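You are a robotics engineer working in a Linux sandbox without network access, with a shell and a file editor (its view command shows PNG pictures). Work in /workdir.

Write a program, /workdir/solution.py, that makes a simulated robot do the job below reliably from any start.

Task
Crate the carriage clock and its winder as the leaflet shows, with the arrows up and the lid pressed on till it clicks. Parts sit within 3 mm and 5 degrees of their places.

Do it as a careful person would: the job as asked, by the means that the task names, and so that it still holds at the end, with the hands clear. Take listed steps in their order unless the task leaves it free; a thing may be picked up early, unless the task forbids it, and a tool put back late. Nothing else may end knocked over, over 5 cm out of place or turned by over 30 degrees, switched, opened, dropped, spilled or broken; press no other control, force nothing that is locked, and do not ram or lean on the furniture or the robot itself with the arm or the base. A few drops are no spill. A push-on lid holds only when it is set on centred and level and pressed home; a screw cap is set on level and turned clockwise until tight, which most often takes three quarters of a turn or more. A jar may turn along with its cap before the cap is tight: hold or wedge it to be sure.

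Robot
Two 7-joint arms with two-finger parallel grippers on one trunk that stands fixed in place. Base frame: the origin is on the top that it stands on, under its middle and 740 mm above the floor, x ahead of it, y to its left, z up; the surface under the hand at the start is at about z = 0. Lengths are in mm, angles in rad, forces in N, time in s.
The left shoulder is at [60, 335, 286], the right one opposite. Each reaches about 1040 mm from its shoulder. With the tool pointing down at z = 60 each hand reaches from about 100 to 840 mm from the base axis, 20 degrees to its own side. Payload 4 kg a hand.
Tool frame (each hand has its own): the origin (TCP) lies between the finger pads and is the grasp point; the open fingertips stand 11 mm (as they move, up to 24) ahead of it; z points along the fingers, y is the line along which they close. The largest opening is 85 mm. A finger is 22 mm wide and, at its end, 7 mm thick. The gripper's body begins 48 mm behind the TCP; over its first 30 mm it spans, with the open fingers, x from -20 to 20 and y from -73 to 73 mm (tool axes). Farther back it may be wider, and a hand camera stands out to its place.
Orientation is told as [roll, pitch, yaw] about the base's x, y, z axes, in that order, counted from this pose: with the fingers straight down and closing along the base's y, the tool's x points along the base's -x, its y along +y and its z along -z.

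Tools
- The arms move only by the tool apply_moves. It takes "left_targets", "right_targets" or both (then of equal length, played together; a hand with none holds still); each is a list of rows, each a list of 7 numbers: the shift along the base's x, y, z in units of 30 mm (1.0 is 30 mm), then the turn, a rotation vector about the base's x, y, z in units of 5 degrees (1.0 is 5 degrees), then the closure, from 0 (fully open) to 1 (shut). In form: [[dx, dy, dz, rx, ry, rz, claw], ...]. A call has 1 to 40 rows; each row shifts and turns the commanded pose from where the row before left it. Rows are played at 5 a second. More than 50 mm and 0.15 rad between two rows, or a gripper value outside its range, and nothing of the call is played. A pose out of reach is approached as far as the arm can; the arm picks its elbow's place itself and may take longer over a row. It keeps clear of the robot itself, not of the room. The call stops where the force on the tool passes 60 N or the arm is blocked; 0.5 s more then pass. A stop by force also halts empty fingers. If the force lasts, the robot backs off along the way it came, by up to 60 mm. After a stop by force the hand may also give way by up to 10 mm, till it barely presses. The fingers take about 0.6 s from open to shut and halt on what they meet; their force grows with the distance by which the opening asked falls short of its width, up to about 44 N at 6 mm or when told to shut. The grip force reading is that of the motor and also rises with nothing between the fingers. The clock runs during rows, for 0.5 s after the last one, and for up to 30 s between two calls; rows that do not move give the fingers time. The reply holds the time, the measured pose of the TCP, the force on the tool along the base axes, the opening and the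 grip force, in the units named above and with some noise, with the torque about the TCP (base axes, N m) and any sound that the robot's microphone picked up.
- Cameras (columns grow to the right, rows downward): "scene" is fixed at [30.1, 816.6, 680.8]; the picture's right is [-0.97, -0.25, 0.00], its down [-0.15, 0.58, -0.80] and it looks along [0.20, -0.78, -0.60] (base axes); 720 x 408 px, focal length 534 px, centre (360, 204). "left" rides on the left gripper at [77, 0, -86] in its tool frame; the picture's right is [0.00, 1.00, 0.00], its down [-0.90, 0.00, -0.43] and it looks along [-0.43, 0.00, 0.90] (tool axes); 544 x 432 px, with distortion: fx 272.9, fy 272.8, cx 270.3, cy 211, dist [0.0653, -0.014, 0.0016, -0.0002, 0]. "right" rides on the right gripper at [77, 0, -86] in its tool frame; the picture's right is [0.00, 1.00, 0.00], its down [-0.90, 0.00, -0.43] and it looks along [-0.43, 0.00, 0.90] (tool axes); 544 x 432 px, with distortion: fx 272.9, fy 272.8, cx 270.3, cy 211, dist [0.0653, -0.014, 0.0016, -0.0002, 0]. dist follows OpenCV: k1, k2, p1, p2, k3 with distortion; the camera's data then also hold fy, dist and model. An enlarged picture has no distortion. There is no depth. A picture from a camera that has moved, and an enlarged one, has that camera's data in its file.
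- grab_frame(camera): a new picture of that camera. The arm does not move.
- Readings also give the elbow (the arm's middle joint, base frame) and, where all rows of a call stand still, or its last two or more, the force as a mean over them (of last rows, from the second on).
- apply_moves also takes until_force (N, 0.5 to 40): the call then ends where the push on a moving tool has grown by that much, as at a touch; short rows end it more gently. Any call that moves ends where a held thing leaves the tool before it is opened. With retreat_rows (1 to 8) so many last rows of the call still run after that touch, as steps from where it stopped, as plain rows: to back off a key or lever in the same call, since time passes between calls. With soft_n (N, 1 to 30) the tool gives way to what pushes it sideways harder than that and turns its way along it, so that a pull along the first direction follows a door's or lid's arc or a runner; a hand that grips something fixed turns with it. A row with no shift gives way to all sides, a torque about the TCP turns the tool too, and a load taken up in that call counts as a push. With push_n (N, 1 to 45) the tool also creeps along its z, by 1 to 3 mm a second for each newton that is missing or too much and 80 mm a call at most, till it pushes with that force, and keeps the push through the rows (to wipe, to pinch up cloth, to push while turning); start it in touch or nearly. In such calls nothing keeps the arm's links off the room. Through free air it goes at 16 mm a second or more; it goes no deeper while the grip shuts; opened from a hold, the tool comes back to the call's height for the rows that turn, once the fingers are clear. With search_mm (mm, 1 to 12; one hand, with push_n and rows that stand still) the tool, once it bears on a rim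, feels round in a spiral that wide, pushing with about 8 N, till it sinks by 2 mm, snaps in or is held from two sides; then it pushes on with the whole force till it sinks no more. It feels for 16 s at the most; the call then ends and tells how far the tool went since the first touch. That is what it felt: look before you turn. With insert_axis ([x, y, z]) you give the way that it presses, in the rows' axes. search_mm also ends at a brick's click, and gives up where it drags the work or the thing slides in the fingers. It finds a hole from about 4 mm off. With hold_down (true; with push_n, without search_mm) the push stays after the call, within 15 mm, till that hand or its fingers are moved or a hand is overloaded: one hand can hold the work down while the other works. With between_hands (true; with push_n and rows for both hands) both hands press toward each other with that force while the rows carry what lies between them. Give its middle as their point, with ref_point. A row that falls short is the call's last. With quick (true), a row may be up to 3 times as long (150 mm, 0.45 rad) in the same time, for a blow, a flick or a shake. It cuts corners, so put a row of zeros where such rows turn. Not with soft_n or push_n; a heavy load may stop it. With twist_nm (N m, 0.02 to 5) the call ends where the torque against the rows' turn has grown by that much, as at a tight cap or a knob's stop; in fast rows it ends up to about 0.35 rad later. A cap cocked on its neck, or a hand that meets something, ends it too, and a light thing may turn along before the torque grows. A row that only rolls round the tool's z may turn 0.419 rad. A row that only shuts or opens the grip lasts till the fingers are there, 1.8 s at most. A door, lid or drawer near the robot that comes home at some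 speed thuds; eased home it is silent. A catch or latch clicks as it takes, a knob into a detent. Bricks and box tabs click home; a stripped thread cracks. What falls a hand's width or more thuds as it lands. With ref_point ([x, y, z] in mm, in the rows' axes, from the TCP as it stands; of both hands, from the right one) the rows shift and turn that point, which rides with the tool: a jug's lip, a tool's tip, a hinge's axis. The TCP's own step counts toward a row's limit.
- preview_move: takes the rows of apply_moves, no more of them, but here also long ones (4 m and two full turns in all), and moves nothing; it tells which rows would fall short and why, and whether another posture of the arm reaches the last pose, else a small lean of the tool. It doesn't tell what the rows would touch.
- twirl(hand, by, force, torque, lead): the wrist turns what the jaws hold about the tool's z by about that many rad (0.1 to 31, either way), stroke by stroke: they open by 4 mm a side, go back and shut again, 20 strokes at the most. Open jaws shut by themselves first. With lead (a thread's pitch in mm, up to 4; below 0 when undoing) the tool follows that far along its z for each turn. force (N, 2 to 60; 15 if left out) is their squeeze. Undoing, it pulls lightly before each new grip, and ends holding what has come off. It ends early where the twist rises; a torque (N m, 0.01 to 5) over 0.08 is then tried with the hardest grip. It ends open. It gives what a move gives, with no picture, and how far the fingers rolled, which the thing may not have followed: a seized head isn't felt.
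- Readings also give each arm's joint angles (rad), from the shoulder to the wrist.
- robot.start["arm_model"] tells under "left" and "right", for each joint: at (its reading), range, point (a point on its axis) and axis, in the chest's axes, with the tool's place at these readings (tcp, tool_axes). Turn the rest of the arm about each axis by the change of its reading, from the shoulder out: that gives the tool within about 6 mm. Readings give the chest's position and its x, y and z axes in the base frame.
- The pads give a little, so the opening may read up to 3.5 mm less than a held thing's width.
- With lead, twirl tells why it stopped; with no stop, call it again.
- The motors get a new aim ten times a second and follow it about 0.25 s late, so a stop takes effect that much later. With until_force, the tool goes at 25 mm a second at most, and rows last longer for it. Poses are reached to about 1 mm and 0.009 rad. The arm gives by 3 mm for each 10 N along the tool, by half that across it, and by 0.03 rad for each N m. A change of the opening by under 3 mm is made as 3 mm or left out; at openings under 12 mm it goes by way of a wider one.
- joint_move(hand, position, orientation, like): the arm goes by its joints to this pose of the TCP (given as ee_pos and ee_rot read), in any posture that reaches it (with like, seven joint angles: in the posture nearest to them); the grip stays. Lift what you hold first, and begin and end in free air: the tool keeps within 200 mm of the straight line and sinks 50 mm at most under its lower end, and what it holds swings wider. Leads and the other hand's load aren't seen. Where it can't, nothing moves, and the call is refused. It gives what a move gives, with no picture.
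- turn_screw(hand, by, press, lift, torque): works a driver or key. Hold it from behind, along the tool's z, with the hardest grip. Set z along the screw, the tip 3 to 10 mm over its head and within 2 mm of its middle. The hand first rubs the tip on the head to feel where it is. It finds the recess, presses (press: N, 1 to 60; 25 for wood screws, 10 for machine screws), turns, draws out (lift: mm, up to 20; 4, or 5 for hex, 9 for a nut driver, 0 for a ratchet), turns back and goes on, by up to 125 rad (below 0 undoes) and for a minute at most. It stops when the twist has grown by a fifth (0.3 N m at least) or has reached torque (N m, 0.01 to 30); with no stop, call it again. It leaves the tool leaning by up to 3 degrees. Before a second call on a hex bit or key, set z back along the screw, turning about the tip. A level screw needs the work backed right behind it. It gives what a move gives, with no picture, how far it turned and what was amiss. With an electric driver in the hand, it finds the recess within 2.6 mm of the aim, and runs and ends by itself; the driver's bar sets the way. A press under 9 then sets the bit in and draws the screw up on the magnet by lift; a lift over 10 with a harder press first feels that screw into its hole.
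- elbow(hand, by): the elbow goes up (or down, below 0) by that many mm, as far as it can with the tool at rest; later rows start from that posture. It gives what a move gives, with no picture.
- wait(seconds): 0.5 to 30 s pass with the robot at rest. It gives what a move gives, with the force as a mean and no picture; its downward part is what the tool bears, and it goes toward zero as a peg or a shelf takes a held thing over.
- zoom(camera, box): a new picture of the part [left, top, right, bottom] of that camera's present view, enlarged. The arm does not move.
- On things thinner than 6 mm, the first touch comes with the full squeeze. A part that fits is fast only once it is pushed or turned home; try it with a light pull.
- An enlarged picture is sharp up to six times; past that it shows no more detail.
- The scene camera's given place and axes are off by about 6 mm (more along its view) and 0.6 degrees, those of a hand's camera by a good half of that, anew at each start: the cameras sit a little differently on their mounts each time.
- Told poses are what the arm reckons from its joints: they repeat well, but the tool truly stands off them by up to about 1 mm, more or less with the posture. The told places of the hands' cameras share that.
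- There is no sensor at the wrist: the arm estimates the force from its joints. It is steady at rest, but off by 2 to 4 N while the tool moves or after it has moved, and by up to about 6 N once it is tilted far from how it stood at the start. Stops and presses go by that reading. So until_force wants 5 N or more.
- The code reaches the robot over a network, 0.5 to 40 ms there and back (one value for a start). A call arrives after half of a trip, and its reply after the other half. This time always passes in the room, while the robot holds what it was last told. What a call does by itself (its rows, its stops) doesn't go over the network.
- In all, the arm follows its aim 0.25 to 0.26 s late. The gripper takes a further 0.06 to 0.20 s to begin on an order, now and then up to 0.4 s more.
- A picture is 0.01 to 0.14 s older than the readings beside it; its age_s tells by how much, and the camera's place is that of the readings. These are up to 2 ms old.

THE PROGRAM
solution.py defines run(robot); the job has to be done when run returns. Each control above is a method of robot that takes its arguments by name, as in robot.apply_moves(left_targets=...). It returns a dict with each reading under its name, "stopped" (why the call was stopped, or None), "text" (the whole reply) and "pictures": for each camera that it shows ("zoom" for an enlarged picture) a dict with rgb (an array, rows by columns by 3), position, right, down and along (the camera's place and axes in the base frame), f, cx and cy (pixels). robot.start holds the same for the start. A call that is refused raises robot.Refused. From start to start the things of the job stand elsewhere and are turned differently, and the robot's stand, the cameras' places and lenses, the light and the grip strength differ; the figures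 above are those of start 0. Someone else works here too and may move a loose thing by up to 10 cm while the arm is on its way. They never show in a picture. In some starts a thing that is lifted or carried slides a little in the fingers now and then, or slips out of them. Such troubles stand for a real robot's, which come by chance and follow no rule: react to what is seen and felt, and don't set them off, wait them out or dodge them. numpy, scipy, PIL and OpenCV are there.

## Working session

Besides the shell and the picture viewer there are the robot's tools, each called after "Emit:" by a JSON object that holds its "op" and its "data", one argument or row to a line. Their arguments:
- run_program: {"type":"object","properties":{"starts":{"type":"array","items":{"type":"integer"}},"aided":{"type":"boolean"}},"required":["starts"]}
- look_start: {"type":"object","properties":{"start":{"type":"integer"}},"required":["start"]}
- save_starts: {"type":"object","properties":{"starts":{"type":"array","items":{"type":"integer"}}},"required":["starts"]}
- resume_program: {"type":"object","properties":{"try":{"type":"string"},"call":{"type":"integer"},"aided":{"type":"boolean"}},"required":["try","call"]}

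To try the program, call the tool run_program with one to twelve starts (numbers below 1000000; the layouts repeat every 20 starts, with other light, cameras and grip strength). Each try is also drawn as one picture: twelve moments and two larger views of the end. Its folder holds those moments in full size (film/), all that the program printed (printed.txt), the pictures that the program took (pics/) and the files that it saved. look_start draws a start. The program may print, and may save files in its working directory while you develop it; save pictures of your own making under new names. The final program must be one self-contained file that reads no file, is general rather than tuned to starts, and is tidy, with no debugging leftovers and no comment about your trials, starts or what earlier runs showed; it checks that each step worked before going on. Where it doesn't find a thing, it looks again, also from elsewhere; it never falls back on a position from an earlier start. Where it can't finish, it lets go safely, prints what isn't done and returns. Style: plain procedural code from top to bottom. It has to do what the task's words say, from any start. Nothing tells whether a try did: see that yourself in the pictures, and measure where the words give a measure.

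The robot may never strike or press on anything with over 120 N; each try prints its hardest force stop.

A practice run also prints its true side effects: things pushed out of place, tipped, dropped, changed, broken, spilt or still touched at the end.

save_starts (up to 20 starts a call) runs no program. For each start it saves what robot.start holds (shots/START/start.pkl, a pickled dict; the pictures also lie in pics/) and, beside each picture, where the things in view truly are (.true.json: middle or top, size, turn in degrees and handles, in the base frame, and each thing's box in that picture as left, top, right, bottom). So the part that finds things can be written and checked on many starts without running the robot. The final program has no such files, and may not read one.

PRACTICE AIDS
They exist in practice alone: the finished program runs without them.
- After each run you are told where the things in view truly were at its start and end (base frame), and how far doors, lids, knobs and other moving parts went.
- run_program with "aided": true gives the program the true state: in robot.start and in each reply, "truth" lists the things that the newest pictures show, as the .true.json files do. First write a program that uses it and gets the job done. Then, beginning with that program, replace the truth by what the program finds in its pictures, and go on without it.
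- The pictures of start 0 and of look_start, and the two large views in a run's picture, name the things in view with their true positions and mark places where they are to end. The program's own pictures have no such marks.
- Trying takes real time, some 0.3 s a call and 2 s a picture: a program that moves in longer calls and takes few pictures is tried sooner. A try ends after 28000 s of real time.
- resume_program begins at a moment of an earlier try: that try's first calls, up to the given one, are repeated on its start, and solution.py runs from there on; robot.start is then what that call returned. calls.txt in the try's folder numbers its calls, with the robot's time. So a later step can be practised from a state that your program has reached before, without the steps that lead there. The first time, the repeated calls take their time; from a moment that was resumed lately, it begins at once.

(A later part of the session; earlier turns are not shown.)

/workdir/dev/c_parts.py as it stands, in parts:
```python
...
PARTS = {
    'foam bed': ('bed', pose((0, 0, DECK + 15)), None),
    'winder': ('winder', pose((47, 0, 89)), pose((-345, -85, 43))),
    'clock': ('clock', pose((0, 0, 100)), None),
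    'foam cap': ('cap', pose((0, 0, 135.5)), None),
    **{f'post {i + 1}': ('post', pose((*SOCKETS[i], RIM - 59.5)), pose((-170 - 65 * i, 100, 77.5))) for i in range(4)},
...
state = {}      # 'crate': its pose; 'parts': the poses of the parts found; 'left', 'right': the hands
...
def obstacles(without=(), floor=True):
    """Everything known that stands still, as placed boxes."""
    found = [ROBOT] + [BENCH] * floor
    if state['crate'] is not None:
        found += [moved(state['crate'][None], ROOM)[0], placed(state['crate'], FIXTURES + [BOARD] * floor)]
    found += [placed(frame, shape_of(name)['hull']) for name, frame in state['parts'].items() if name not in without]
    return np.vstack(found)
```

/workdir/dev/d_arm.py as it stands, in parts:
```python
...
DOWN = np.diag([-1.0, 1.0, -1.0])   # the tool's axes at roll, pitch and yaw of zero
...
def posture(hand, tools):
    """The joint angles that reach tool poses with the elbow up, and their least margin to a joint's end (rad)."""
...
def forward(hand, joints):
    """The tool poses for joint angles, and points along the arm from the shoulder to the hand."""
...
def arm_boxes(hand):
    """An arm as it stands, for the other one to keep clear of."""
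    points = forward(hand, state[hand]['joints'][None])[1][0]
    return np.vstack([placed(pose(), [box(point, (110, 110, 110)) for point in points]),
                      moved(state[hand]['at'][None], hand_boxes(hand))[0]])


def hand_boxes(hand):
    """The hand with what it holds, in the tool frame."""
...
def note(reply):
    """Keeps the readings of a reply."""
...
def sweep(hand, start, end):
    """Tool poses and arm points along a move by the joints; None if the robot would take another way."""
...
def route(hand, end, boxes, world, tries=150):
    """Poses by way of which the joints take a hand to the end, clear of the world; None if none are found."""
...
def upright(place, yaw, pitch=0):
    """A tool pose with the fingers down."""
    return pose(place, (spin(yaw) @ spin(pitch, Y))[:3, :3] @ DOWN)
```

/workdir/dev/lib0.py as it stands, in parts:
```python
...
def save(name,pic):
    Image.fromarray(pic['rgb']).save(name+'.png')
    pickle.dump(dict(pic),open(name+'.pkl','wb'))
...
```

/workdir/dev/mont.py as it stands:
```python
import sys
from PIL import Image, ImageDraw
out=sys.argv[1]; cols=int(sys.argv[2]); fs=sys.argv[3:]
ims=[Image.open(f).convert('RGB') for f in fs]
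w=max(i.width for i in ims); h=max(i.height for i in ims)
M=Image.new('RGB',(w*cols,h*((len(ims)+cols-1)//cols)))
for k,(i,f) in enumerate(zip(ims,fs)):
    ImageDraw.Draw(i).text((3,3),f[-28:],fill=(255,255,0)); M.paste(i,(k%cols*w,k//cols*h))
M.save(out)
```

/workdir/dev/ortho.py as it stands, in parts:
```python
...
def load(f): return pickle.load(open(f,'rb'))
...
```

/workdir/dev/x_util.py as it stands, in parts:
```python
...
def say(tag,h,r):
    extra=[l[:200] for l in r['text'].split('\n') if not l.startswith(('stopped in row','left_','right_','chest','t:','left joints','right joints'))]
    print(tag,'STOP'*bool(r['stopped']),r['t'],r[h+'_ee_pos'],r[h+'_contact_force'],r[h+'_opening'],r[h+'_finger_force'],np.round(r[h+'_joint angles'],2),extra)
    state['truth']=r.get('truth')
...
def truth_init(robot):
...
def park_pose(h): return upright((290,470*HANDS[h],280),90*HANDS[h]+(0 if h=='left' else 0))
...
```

View /tmp/m1.png

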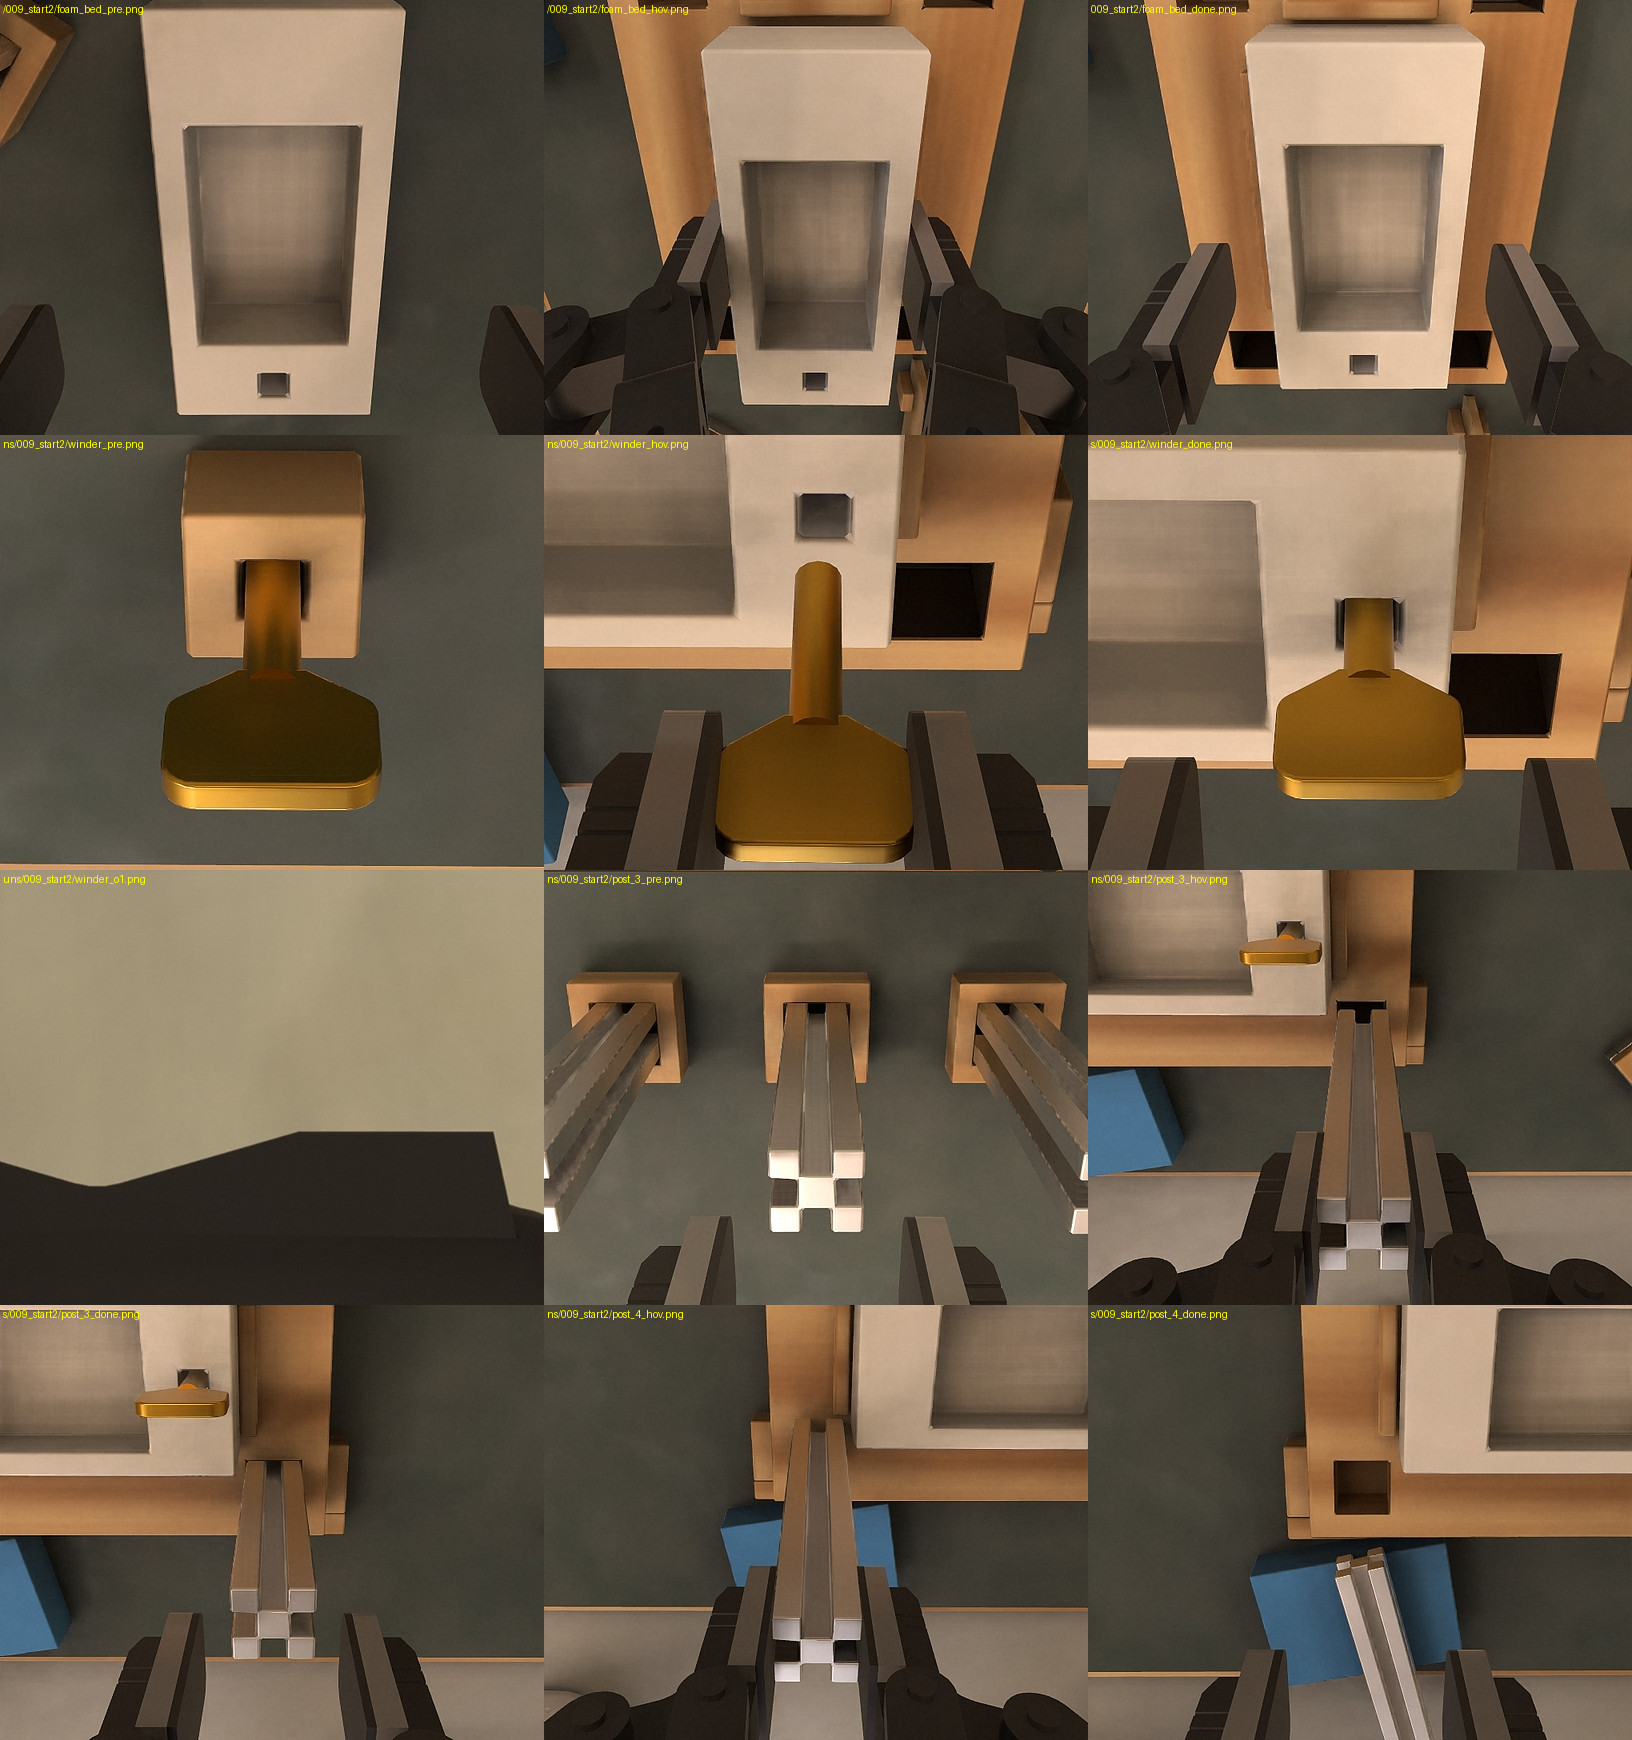

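```bash
cd /workdir; python3 dev/mont.py /tmp/m1.png 3 runs/009_start2/{clock_pre,clock_hov,clock_done,foam_cap_pre,foam_cap_o1,foam_cap_o4,foam_cap_hov,post_1_pre,post_2_pre}.png; cut -c1-260 runs/009_start2/printed.txt | sed -n 20,75p
```

```text
False
True
ins [338.8  33.  123.1] STOP 78.2 [338.6, 32.9, 122.6] [-2.1, 0.1, 2.2] 24.2 44.1 [ 0.67  0.59 -0.03  1.72 -0.18  1.04 -0.59] []
    [('clock winder', [335.0, 33.0, 89.0], -90.0, 1, [64.0, 114.0])]
push  79.9 [341.1, 31.8, 116.9] [1.2, 1.6, 19.1] 24.2 43.9 [ 0.66  0.61 -0.03  1.72 -0.18  1.02 -0.59] []
open  82.1 [340.6, 32.2, 119.3] [0.7, 2.4, 0.5] 34.3 0.0 [ 0.66  0.6  -0.03  1.72 -0.18  1.02 -0.59] []
up  83.2 [350.9, 33.4, 150.3] [-0.3, -1.4, 0.9] 34.3 0.0 [ 0.65  0.57 -0.03  1.66 -0.16  1.13 -0.59] []
  84.0 [350.7, 33.4, 149.9] [-0.4, -2.2, 1.2] 34.3 0.1 [ 0.65  0.57 -0.03  1.66 -0.16  1.13 -0.59] []
    [('clock winder', [335.0, 32.0, 89.0], -90.0, 0, [64.0, 114.0])]
===== clock 10 0.88 left [ 0.  0. 39.] [ 0.  0. -1.] 62 84
True
grip  98.1 [484.8, 382.3, 88.9] [0.5, 1.4, -0.6] 62.0 43.6 [-0.08  0.57  0.06  1.88 -0.05  0.7  -2.79] []
lift  99.4 [484.8, 382.4, 133.7] [0.1, 0.8, -4.4] 62.0 43.5 [-0.07  0.49  0.08  1.83 -0.05  0.83 -2.79] []
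obs False
False
False
ins [335.   80.  138.8] STOP 109.6 [460.4, 331.8, 135.3] [0.2, 0.2, -1.7] 62.0 43.9 [ 0.13  0.43  0.18  1.94 -0.11  0.77 -2.88] []
    [('carriage clock', [461.0, 332.0, 96.0], -98.0, 1, [60.0, 133.0]), ('clock winder', [335.0, 32.0, 89.0], -90.0, 0, [64.0, 114.0])]
push  111.3 [465.0, 336.9, 109.2] [8.8, 8.7, 4.9] 62.0 43.8 [ 0.13  0.48  0.19  1.96 -0.12  0.68 -2.87] []
open  113.1 [465.3, 337.1, 109.2] [-0.4, -0.6, -0.4] 72.5 0.0 [ 0.13  0.48  0.19  1.96 -0.12  0.68 -2.88] []
up  114.4 [459.2, 331.7, 148.5] [0.8, -1.3, -0.5] 72.5 0.0 [ 0.19  0.41  0.27  1.92 -0.15  0.83 -2.85] []
  115.2 [459.2, 331.7, 148.0] [1.1, -1.2, -1.2] 72.5 0.0 [ 0.19  0.41  0.27  1.92 -0.15  0.83 -2.85] []
    [('carriage clock', [529.0, 325.0, 27.0], -101.0, 102, [0.0, 54.0]), ('clock winder', [335.0, 32.0, 89.0], -90.0, 0, [64.0, 114.0])]
===== foam cap 131 0.28 right [ 0.  0. 12.] [ 0.  0. -1.] 58 80
True
grip  129.9 [202.1, 157.4, 47.4] [6.2, -2.1, 17.8] 49.5 5.1 [ 1.28  0.77 -0.02  1.64  0.05  0.72  0.39] []
lift  131.2 [196.7, 154.8, 82.6] [2.1, -0.3, -1.1] 48.4 0.1 [ 1.26  0.71 -0.04  1.61  0.04  0.82  0.4 ] []
obs True
False
obs2 True
True
ins [335.   80.  147.3]  154.7 [334.6, 79.9, 144.5] [-1.9, -0.8, 2.6] 48.4 0.0 [ 1.    0.6   0.03  1.59 -0.02  0.96 -2.52] []
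    [('foam cap', [227.0, 154.0, 26.0], 99.0, 0, [14.0, 37.0])]
push  156.4 [334.7, 79.9, 109.9] [-0.1, 0.8, 2.4] 48.4 0.0 [ 1.    0.64  0.03  1.63 -0.03  0.87 -2.52] []
open  157.3 [334.9, 79.6, 110.8] [0.3, 1.0, 1.7] 68.2 0.0 [ 1.    0.64  0.03  1.63 -0.03  0.87 -2.52] []
up  158.6 [335.2, 79.9, 155.8] [0.4, 1.7, 1.0] 68.2 0.0 [ 1.    0.58  0.04  1.57 -0.03  0.99 -2.52] []
  159.4 [335.2, 79.8, 155.3] [0.4, 1.8, 1.3] 68.2 0.0 [ 1.    0.58  0.04  1.57 -0.03  0.99 -2.52] []
    [('foam cap', [227.0, 154.0, 26.0], 99.0, 0, [14.0, 37.0])]
===== post 1 100 0.21 left [ 0.  0. 57.] [ 0.  0. -1.] 20 42
False
grip  172.5 [438.2, 249.1, 114.0] [-0.5, -0.4, 23.9] 19.9 43.6 [-0.14  0.51 -0.52  1.98  0.4   0.75 -0.62] ['the right forearm leant on something, up to 7 N', 'stops so far: 1, the hardest at 60 N']
lift  173.8 [435.1, 250.6, 148.2] [0.2, 0.2, -2.4] 19.9 43.9 [-0.21  0.45 -0.56  1.94  0.33  0.84 -0.55] ['the right forearm leant on something, up to 7 N', 'stops so far: 1, the hardest at 60 N']
obs False
False
False
ins [378.    8.  145.3] STOP 188.3 [405.8, 114.5, 126.7] [1.8, 1.6, -1.5] 19.9 43.3 [-0.19  0.88 -1.28  1.89  0.96  1.16 -1.48] ['hardest press of base, trunk or arm so far: 50 N', 'stops so far: 2, the hardest at 60 N']
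    [('corner post', [404.0, 115.0, 90.0], -90.0, 5, [30.0, 150.0]), ('corner post', [428.0, 306.0, 79.0], -90.0, 12, [18.0, 140.0]), ('corner post', [435.0, 380.0, 78.0], -90.0, 0, [18.0, 137.0]), ('corner post', [435.0, 445.0, 78.0], -90.0, 0, [18.0, 137.0])
push  190.0 [407.2, 114.3, 110.3] [-1.5, 2.6, 24.7] 19.9 44.1 [-0.17  0.89 -1.24  1.91  0.99  1.12 -1.5 ] ['hardest press of base, trunk or arm so far: 50 N', 'stops so far: 2, the hardest at 60 N']
open  192.0 [407.1, 114.4, 110.5] [1.8, 0.8, -1.7] 30.0 0.0 [-0.17  0.89 -1.24  1.91  0.99  1.12 -1.49] ['hardest press of base, trunk or arm so far: 50 N', 'stops so far: 2, the hardest at 60 N']
up  193.1 [404.8, 113.8, 144.7] [-1.5, 0.8, 0.7] 30.0 0.0 [-0.19  0.83 -1.29  1.87  0.91  1.17 -1.44] ['hardest press of base, trunk or arm so far: 50 N', 'stops so far: 2, the hardest at 60 N']
  194.0 [404.8, 113.6, 144.2] [-1.6, 1.0, 0.7] 30.0 0.1 [-0.19  0.83 -1.29  1.87  0.91  1.17 -1.44] ['hardest press of base, trunk or arm so far: 50 N', 'stops so far: 2, the hardest at 60 N']
    [('corner post', [410.0, 116.0, 74.0], -90.0, 0, [14.0, 133.0]), ('corner post', [435.0, 306.0, 78.0], -90.0, 10, [18.0, 138.0]), ('corner post', [435.0, 380.0, 78.0], -90.0, 0, [18.0, 137.0]), ('corner post', [435.0, 445.0, 78.0], -90.0, 0, [18.0, 137.0])
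===== post 2 70 0.2 left [ 0.  0. 57.] [ 0.  0. -1.] 20 42
True
grip  207.0 [435.3, 313.9, 136.2] [0.8, -0.6, 6.6] 41.7 28.7 [ 0.03  0.39 -0.01  2.    0.    0.75 -0.04] ['hardest press of base, trunk or arm so far: 50 N', 'stops so far: 3, the hardest at 60 N']
lift STOP 207.9 [434.4, 315.1, 162.8] [0.4, -0.8, -0.8] 0.0 34.2 [ 0.03  0.34 -0.01  1.96  0.    0.83 -0.04] ['hardest press of base, trunk or arm so far: 50 N', 'stops so far: 3, the hardest at 60 N']
```

View /tmp/m1.png

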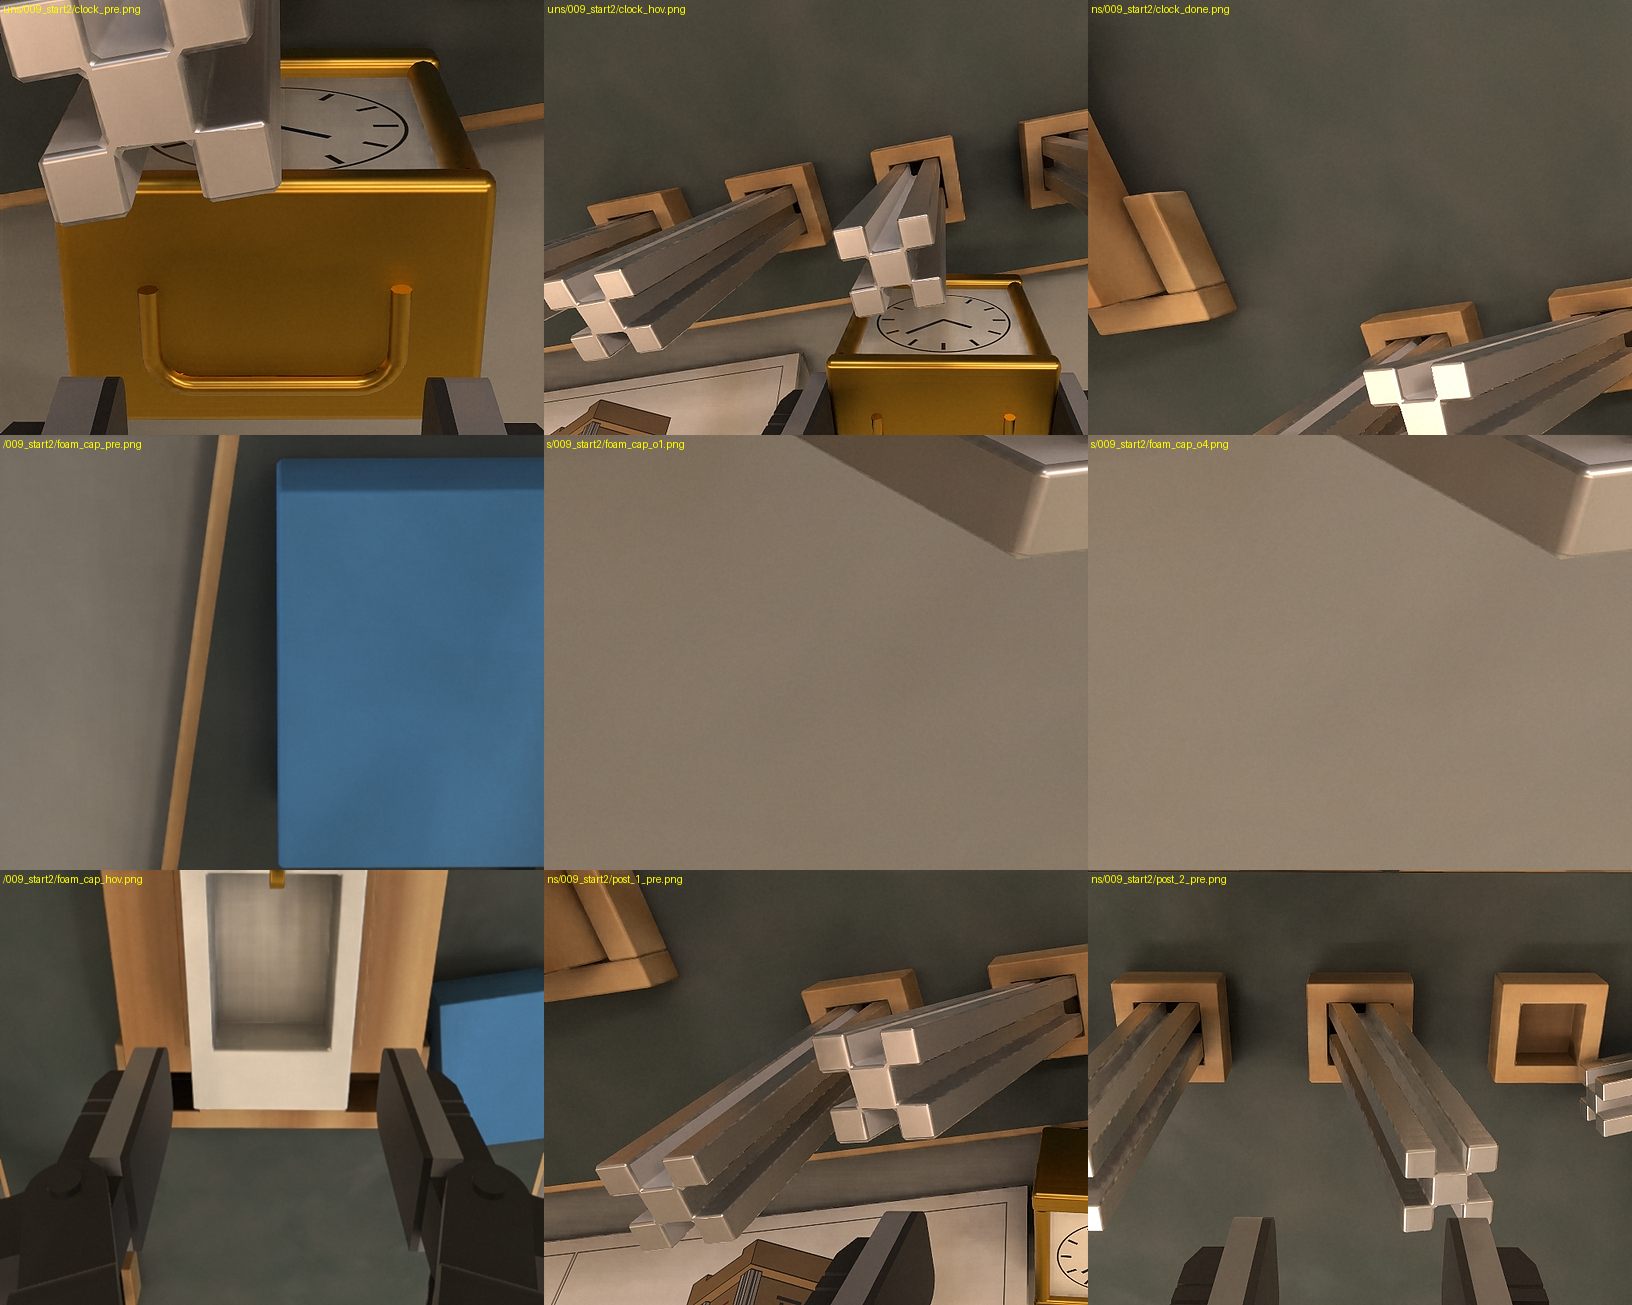

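```bash
cd /workdir; cat > solution.py <<'E'
def run(robot):
    print(robot.start['text'])
    robot.grab_frame(camera='scene')
E
ls runs/009_start2/film; python3 - <<'E'
from PIL import Image
import glob
fs=sorted(glob.glob('/workdir/runs/009_start2/film/*'))
M=Image.new('RGB',(4*360,2*300))
for k,f in enumerate(fs[:8]):
    im=Image.open(f); s=im.width/320
    M.paste(im.crop([int(v*s) for v in (90,70,180,145)]).resize((360,300)),(k%4*360,k//4*300))
M.save('/tmp/m1.png')
E
```

```text
00_0s.png
01_21s.png
02_41s.png
03_62s.png
04_82s.png
05_99s.png
06_124s.png
07_140s.png
08_171s.png
09_214s.png
10_238s.png
11_284s.png
```

Emit:
{"op": "resume_program", "data": {
  "try": "009_start2",
  "call": 83,
  "aided": true
}}

```text
start 2: the program ran to its end; ended at 162 s after 1 calls; force stops 1, the hardest at 60 N; side effects: none; picture: runs/010_start2/film.png
truly, at the start (base frame, mm): foam bed middle [346.0, 306.0, 29.0], turned 126.0 degrees; carriage clock middle [485.0, 382.0, 50.0], turned -100.0 degrees; clock winder middle [250.0, 425.0, 43.0], turned -90.0 degrees; foam cap middle [197.0, 155.0, 26.0], turned 99.0 degrees; corner post middle [435.0, 250.0, 78.0], turned -90.0 degrees; corner post middle [435.0, 315.0, 78.0], turned -90.0 degrees; corner post middle [435.0, 380.0, 78.0], turned -90.0 degrees; corner post middle [435.0, 445.0, 78.0], turned -90.0 degrees; long panel middle [450.0, -130.0, 61.0], turned -90.0 degrees; short panel middle [450.0, -275.0, 61.0], turned -90.0 degrees; long panel middle [395.0, -130.0, 61.0], turned -90.0 degrees; short panel middle [395.0, -275.0, 61.0], turned -90.0 degrees; crate lid middle [239.0, -223.0, 31.0], turned -135.0 degrees; crate leaflet middle [615.0, 80.0, 133.0], turned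 -90.0 degrees; crate base middle [335.0, 80.0, 37.0], turned -90.0 degrees; crate job board middle [335.0, 80.0, 15.0], turned -90.0 degrees
truly, at the end (base frame, mm): foam bed middle [336.0, 79.0, 69.0], turned -90.0 degrees; carriage clock middle [529.0, 325.0, 27.0], turned -101.0 degrees; clock winder middle [335.0, 32.0, 89.0], turned -90.0 degrees; foam cap middle [227.0, 154.0, 26.0], turned 99.0 degrees; corner post middle [435.0, 250.0, 78.0], turned -90.0 degrees; corner post middle [426.0, 306.0, 79.0], turned -90.0 degrees; corner post middle [435.0, 380.0, 78.0], turned -90.0 degrees; corner post middle [435.0, 445.0, 78.0], turned -90.0 degrees; long panel middle [450.0, -130.0, 61.0], turned -90.0 degrees; short panel middle [450.0, -275.0, 61.0], turned -90.0 degrees; long panel middle [395.0, -130.0, 61.0], turned -90.0 degrees; short panel middle [395.0, -275.0, 61.0], turned -90.0 degrees; crate lid middle [239.0, -223.0, 31.0], turned -135.0 degrees; crate base middle [335.0, 80.0, 37.0], turned -90.0 degrees; crate leaflet middle [615.0, 79.0, 133.0], turned -90.0 degrees; crate job board middle [335.0, 80.0, 15.0], turned -90.0 degrees
t: 161.9
left_ee_pos: [459.3, 331.6, 148.1]
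left_ee_rot: [0.0, -0.005, -0.138]
left_contact_force: [0.7, -0.1, -0.5]
left_wrist_torque: [0.01, 0.09, -0.11]
left_opening: 72.5
left_finger_force: 0.0
left_joint angles: [0.19, 0.414, 0.269, 1.918, -0.147, 0.826, -2.848]
left_elbow: [228.0, 302.9, 670.9]
right_ee_pos: [377.6, -44.3, 303.9]
right_ee_rot: [-0.001, -0.01, 1.572]
right_contact_force: [-1.5, 0.9, 2.0]
right_wrist_torque: [-0.09, -0.19, 0.01]
right_opening: 68.2
right_finger_force: 0.1
right_joint angles: [0.745, 0.288, 0.026, 1.525, -0.016, 1.319, -2.285]
right_elbow: [152.1, -253.1, 689.0]
the right forearm leant on something, up to 46 N
chest position: [0.1, -0.1, 285.8]
chest axes: [[1.0, -0.0001, 0.0], [0.0001, 1.0, 0.0001], [0.0, -0.0001, 1.0]]
stops so far: 1, the hardest at 60 N
stopped (right hand): the force on the tool passed its limit at 60 N (the readings are from after the stop); the commanded pose is now the measured one
```

View /tmp/m1.png

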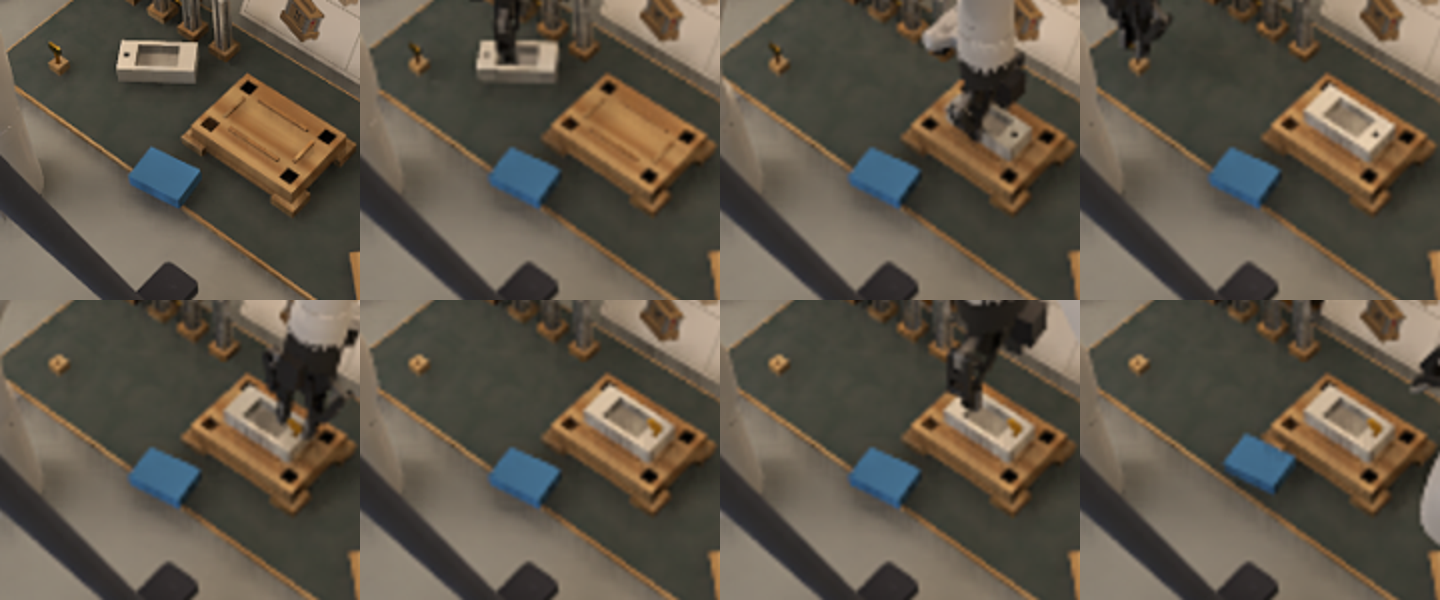

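```bash
cd /workdir; cat dev/{a_head,b_geom,c_parts,d_arm,g_plan,x_util}.py > /tmp/lib.py; cat > /tmp/t1.py <<'E'
exec(open('/tmp/lib.py').read())
np.set_printoptions(precision=2,suppress=True,linewidth=160)
class R: pass
robot=R(); robot.start=pickle.load(open('shots/2/start.pkl','rb'))
import json,glob
print(glob.glob('shots/2/*'),glob.glob('shots/2/pics/*'))
T=json.load(open(glob.glob('shots/2/pics/*scene.true.json')[0])); robot.start['truth']=T if isinstance(T,list) else T[list(T)[0]]
truth_init(robot)
j=np.array([1.,0.58,0.04,1.57,-0.03,0.99,-2.52]); state['right'].update(joints=j,at=forward('right',j[None])[0][0],opening=68)
j=np.array([0.19,0.414,0.269,1.918,-0.147,0.826,-2.848]); state['left'].update(joints=j,at=forward('left',j[None])[0][0],opening=68)
state['parts']['foam cap']=state['crate']@PARTS['foam cap'][1]
c=route('right',park_pose('right'),hand_boxes('right'),np.vstack([obstacles([None]),arm_boxes('left')]))
J=[state['right']['joints']]+list(posture('right',np.array(c))[0])
for a,b in zip(J,J[1:]):
    print(a,b); t,p=sweep('right',a,b); print(np.c_[np.linspace(a,b,len(t)),t[:,:3,3]][::4])
print(state['crate'])
E
python3 /tmp/t1.py
```

```text
['shots/2/start.pkl', 'shots/2/pics'] ['shots/2/pics/000_scene.png', 'shots/2/pics/000_left.json', 'shots/2/pics/000_left.png', 'shots/2/pics/000_scene.json', 'shots/2/pics/000_scene.true.json', 'shots/2/pics/000_right.true.json', 'shots/2/pics/000_right.png', 'shots/2/pics/000_left.true.json', 'shots/2/pics/000_right.json']Traceback (most recent call last):
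  File "/tmp/t1.py", line 8, in <module>
    truth_init(robot)
    ~~~~~~~~~~^^^^^^^
  File "<string>", line 441, in truth_init
TypeError: 'float' object is not iterable
```

View /workdir/runs/010_start2/film.png

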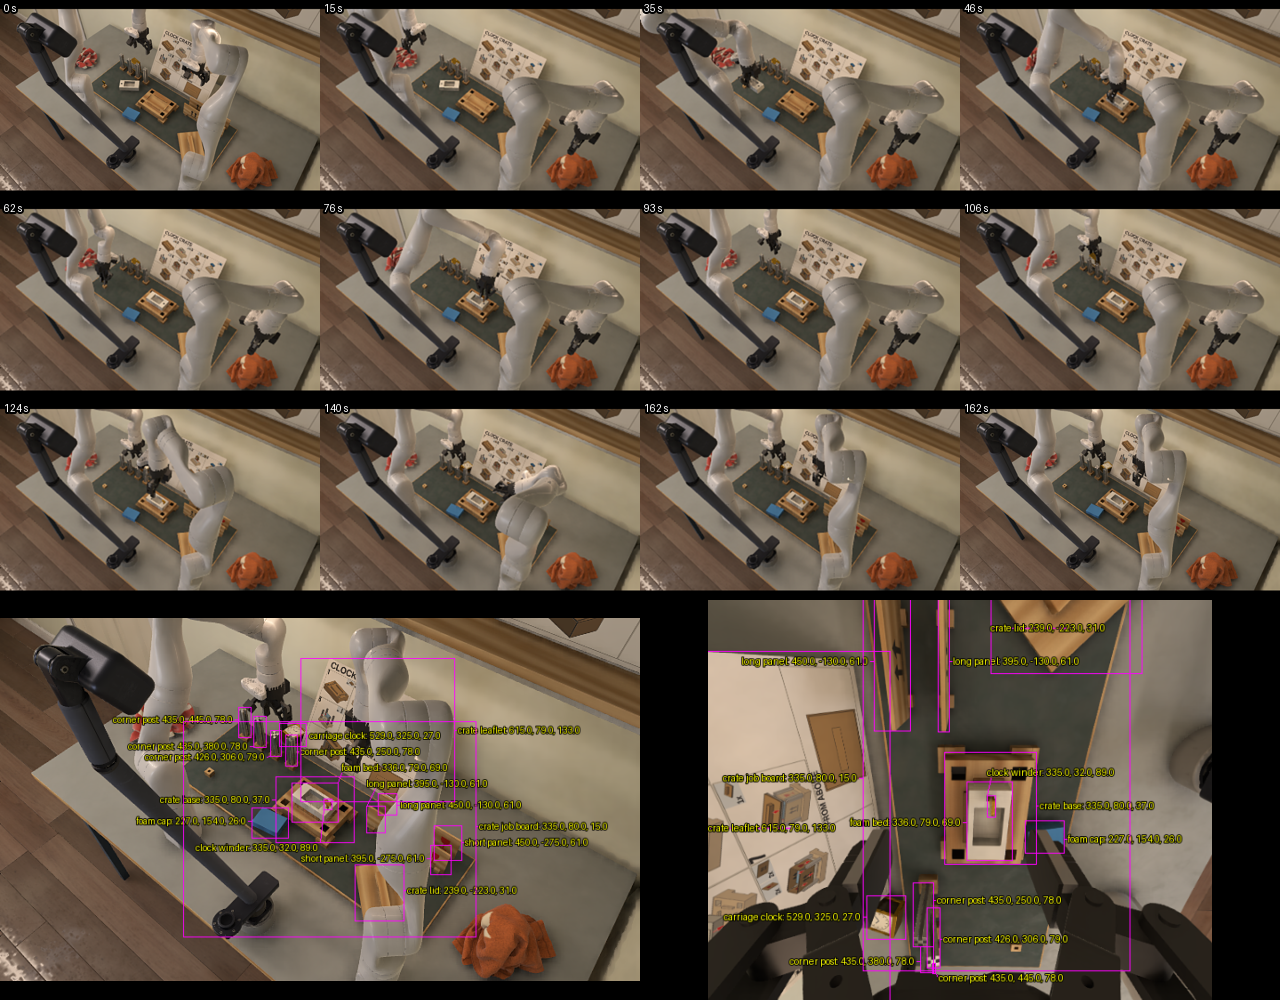

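```bash
cd /workdir; python3 -c "
import json
T=json.load(open('shots/2/pics/000_scene.true.json')); print(T.keys()); print(str(T)[:900])"; sed -i "s/T\[list(T)\[0\]\]/[v for v in T.values() if isinstance(v,list) and v and isinstance(v[0],dict)][0]/" /tmp/t1.py; python3 /tmp/t1.py | tail -n +2
```

```text
dict_keys(['time_s', 'things'])
{'time_s': 0.0, 'things': [{'name': 'foam bed', 'centre': [346.0, 306.0, 29.0], 'size': [118.0, 58.0, 30.0], 'yaw': 126.0, 'tilt': 0, 'foot_top_z': [14.0, 44.0], 'box': [268, 160, 315, 184]}, {'name': 'carriage clock', 'centre': [485.0, 382.0, 50.0], 'size': [62.0, 40.0, 72.0], 'yaw': -100.0, 'tilt': 0, 'foot_top_z': [14.0, 86.0], 'box': [295, 109, 317, 141]}, {'name': 'clock winder', 'centre': [250.0, 425.0, 43.0], 'size': [24.0, 7.0, 50.0], 'yaw': -90.0, 'tilt': 0, 'foot_top_z': [18.0, 68.0], 'box': [230, 161, 237, 174]}, {'name': 'foam cap', 'centre': [197.0, 155.0, 26.0], 'size': [84.0, 58.0, 23.0], 'yaw': 99.0, 'tilt': 0, 'foot_top_z': [14.0, 37.0], 'box': [275, 220, 316, 254]}, {'name': 'corner post', 'centre': [435.0, 250.0, 78.0], 'size': [20.0, 20.0, 119.0], 'yaw': -90.0, 'tilt': 0, 'foot_top_z': [18.0, 137.0], 'box': [321, 131, 334, 166]}, {'name': 'corner post', 'centre': [435
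[ 1.    0.58  0.04  1.57 -0.03  0.99 -2.52] [ 0.97  0.47  0.    1.36 -0.    1.31 -2.54]
[[  1.     0.58   0.04   1.57  -0.03   0.99  -2.52 336.76  79.53 156.59]
 [  0.99   0.54   0.03   1.49  -0.02   1.11  -2.53 338.27  82.96 197.53]
 [  0.98   0.5    0.01   1.42  -0.01   1.22  -2.54 338.11  82.49 239.83]]
[ 0.97  0.47  0.    1.36 -0.    1.31 -2.54] [ 0.86  0.08  0.    1.89 -0.    1.16 -2.43]
[[  0.97   0.47   0.     1.36  -0.     1.31  -2.54 336.76  79.53 272.16]
 [  0.95   0.38   0.     1.48  -0.     1.28  -2.52 326.49  43.26 277.1 ]
 [  0.92   0.3    0.     1.6   -0.     1.25  -2.49 313.65   6.64 279.28]
 [  0.9    0.21   0.     1.72  -0.     1.21  -2.47 298.35 -29.99 278.61]
 [  0.87   0.12   0.     1.83  -0.     1.18  -2.44 280.72 -66.32 275.04]]
[ 0.86  0.08  0.    1.89 -0.    1.16 -2.43] [-0.55 -0.05 -0.    2.   -0.    1.19  2.12]
[[   0.86    0.08    0.      1.89   -0.      1.16   -2.43  271.08  -84.28  272.16]
 [   0.82    0.08    0.      1.9    -0.      1.17   -2.31  279.06  -93.31  272.46]
 [   0.78    0.07    0.      1.9    -0.      1.17   -2.19  286.66 -102.6   272.76]
 [   0.75    0.07    0.      1.9    -0.      1.17   -2.07  293.88 -112.13  273.05]
 [   0.71    0.07    0.      1.91   -0.      1.17   -1.95  300.7  -121.88  273.34]
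 [   0.67    0.06    0.      1.91   -0.      1.17   -1.83  307.12 -131.83  273.63]
 [   0.64    0.06    0.      1.91   -0.      1.17   -1.71  313.14 -141.97  273.9 ]
 [   0.6     0.06    0.      1.91   -0.      1.17   -1.59  318.74 -152.29  274.18]
 [   0.56    0.05    0.      1.92   -0.      1.17   -1.47  323.93 -162.76  274.44]
 [   0.53    0.05    0.      1.92   -0.      1.17   -1.35  328.7  -173.37  274.71]
 [   0.49    0.05    0.      1.92   -0.      1.17   -1.23  333.05 -184.11  274.96]
 [   0.45    0.04    0.      1.93   -0.      1.17   -1.11  336.98 -194.95  275.21]
 [   0.41    0.04    0.      1.93   -0.      1.17   -0.99  340.47 -205.88  275.46]
 [   0.38    0.04    0.      1.93   -0.      1.17   -0.87  343.54 -216.89  275.7 ]
 [   0.34    0.03    0.      1.93   -0.      1.17   -0.75  346.18 -227.95  275.94]
 [   0.3     0.03    0.      1.94   -0.      1.17   -0.63  348.39 -239.05  276.17]
 [   0.27    0.02    0.      1.94   -0.      1.18   -0.51  350.17 -250.18  276.39]
 [   0.23    0.02    0.      1.94   -0.      1.18   -0.39  351.53 -261.31  276.61]
 [   0.19    0.02    0.      1.95   -0.      1.18   -0.27  352.46 -272.43  276.83]
 [   0.16    0.01    0.      1.95   -0.      1.18   -0.15  352.97 -283.53  277.04]
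 [   0.12    0.01    0.      1.95   -0.      1.18   -0.03  353.06 -294.59  277.24]
 [   0.08    0.01    0.      1.96   -0.      1.18    0.08  352.74 -305.59  277.44]
 [   0.04    0.      0.      1.96   -0.      1.18    0.2   352.   -316.51  277.63]
 [   0.01   -0.      0.      1.96   -0.      1.18    0.32  350.86 -327.35  277.82]
 [  -0.03   -0.      0.      1.96   -0.      1.18    0.44  349.32 -338.09  278.  ]
 [  -0.07   -0.01    0.      1.97   -0.      1.18    0.56  347.38 -348.71  278.18]
 [  -0.1    -0.01    0.      1.97   -0.      1.18    0.68  345.06 -359.19  278.35]
 [  -0.14   -0.01    0.      1.97   -0.      1.18    0.8   342.35 -369.53  278.52]
 [  -0.18   -0.02    0.      1.98   -0.      1.18    0.92  339.28 -379.71  278.68]
 [  -0.21   -0.02    0.      1.98   -0.      1.18    1.04  335.83 -389.72  278.84]
 [  -0.25   -0.03    0.      1.98   -0.      1.18    1.16  332.04 -399.54  278.99]
 [  -0.29   -0.03    0.      1.98   -0.      1.19    1.28  327.89 -409.17  279.13]
 [  -0.33   -0.03    0.      1.99   -0.      1.19    1.4   323.41 -418.58  279.27]
 [  -0.36   -0.04    0.      1.99   -0.      1.19    1.52  318.6  -427.77  279.41]
 [  -0.4    -0.04    0.      1.99   -0.      1.19    1.64  313.47 -436.72  279.54]
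 [  -0.44   -0.04    0.      2.     -0.      1.19    1.76  308.03 -445.44  279.66]
 [  -0.47   -0.05    0.      2.     -0.      1.19    1.88  302.3  -453.89  279.78]
 [  -0.51   -0.05    0.      2.     -0.      1.19    2.    296.29 -462.08  279.89]
 [  -0.55   -0.05   -0.      2.     -0.      1.19    2.12  290.   -470.    280.  ]]
[[  0.   1.   0. 335.]
 [ -1.   0.   0.  80.]
 [  0.   0.   1.   0.]
 [  0.   0.   0.   1.]]
```

```bash
cd /workdir; cat /tmp/lib.py > solution.py; cat >> solution.py <<'E'
def jm(robot,hand,T):
    r=note(robot.joint_move(hand=hand,position=T[:3,3].tolist(),like=posture(hand,T[None])[0][0].tolist(),orientation=Rotation.from_matrix(T[:3,:3]@DOWN).as_euler('xyz').tolist())); say('jm',hand,r); state[hand]['aim']=T
def run(robot):
    state.update(left=dict(load=None,closure=0.),right=dict(load=None,closure=0.)); note(robot.start)
    jm(robot,'right',upright((300,-100,300),90))
    k=0
    for p,yaw,pitch in (((330,-100,330),-0,-30),((380,0,420),40,-80),((380,0,520),40,-95),((330,50,680),50,-95),((330,50,850),50,-80)):
        T=upright(p,yaw,pitch); print(posture('right',T[None]))
        try: jm(robot,'right',T)
        except robot.Refused as e: print(e); continue
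        q=robot.grab_frame(camera='right')['pictures']['right']; Image.fromarray(q['rgb']).save(f's{k}.png'); pickle.dump(q,open(f's{k}.pkl','wb')); k+=1
E
cat > /tmp/t2.py <<'E'
exec(open('/tmp/lib.py').read())
for p,yaw,pitch in (((330,-100,330),-0,-30),((380,0,420),40,-80),((380,0,520),40,-95),((330,50,680),50,-95),((330,50,850),50,-80)):
    T=upright(p,yaw,pitch); print(T[:3,:3].round(2),posture('right',T[None]))
E
python3 /tmp/t2.py
```

```text
[[-0.87  0.    0.5 ]
 [ 0.    1.    0.  ]
 [-0.5   0.   -0.87]] (array([[ 1.10627953, -0.09104294, -0.        ,  2.0092988 ,  0.54461269,
         1.04083477,  1.79820983]]), array([0.89372047]))
[[-0.13 -0.64  0.75]
 [-0.11  0.77  0.63]
 [-0.98  0.   -0.17]] (array([[ 0.99778698, -0.13172933, -0.        ,  2.52071342,  2.66860939,
         0.69209532,  0.32170918]]), array([-0.76860939]))
[[ 0.07 -0.64  0.76]
 [ 0.06  0.77  0.64]
 [-1.    0.    0.09]] (array([[ 1.00444714, -0.19445152, -0.        ,  2.47933666,  2.72987662,
         0.8490572 ,  0.30843646]]), array([-0.82987662]))
[[ 0.06 -0.77  0.64]
 [ 0.07  0.64  0.76]
 [-1.    0.    0.09]] (array([[ 1.10765758, -0.37096647, -0.        ,  2.02187008,  2.187393  ,
         0.28828085,  0.95504769]]), array([-0.287393]))
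[[-0.11 -0.77  0.63]
 [-0.13  0.64  0.75]
 [-0.98  0.   -0.17]] (array([[ 1.10265937, -0.17959908, -0.        ,  1.04524717,  0.28949679,
         0.90504657,  2.91901604]]), array([0.13098396]))
```

```bash
cd /workdir; sed -i 's/for p,yaw,pitch in .*/for p,yaw,pitch in (((300,-200,500),10,-45),((300,-200,640),10,-50),((300,-200,780),10,-60),((330,-60,620),60,-80),((330,-60,500),70,-75)):/' solution.py /tmp/t2.py; python3 /tmp/t2.py | grep -o '(array.*'
```

```text
(array([[ 1.31077564, -0.5264278 , -0.        ,  1.87581165,  0.70407013,
(array([[ 1.49762746, -0.42915191, -0.        ,  1.42731954,  0.85795654,
(array([[ 1.85040461, -0.27005621, -0.        ,  0.95605329,  1.292102  ,
(array([[ 0.05129118, -0.48495436, -0.        ,  2.00652961, -1.3336232 ,
(array([[-0.06503363, -0.30769106, -0.        ,  2.22564382, -1.40906061,
```

```bash
cd /workdir; sed -i 's/for p,yaw,pitch in .*/for p,yaw,pitch in (((340,-330,450),0,-35),((340,-330,600),0,-40),((340,-330,720),0,-45),((340,-330,820),0,-45)):/' solution.py /tmp/t2.py; python3 /tmp/t2.py | grep -A1 '(array.*'
```

```text
 [-0.57  0.   -0.82]] (array([[ 0.        , -0.51586641, -0.        ,  1.92210274, -0.        ,
         1.12449108,  3.14159265]]), array([-0.09159265]))
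--
 [-0.64  0.   -0.77]] (array([[ 0.        , -0.44769226, -0.        ,  1.44032352, -0.        ,
         1.4508297 ,  3.14159265]]), array([-0.09159265]))
--
 [-0.71  0.   -0.71]] (array([[ 0.        , -0.30679697, -0.        ,  0.94892621, -0.        ,
         1.71406525,  3.14159265]]), array([-0.09159265]))
--
 [-0.71  0.   -0.71]] (array([[ 0.        ,  0.0810474 ,  0.        ,  0.        , -0.        ,
         2.27514709,  3.14159265]]), array([-0.25]))
```

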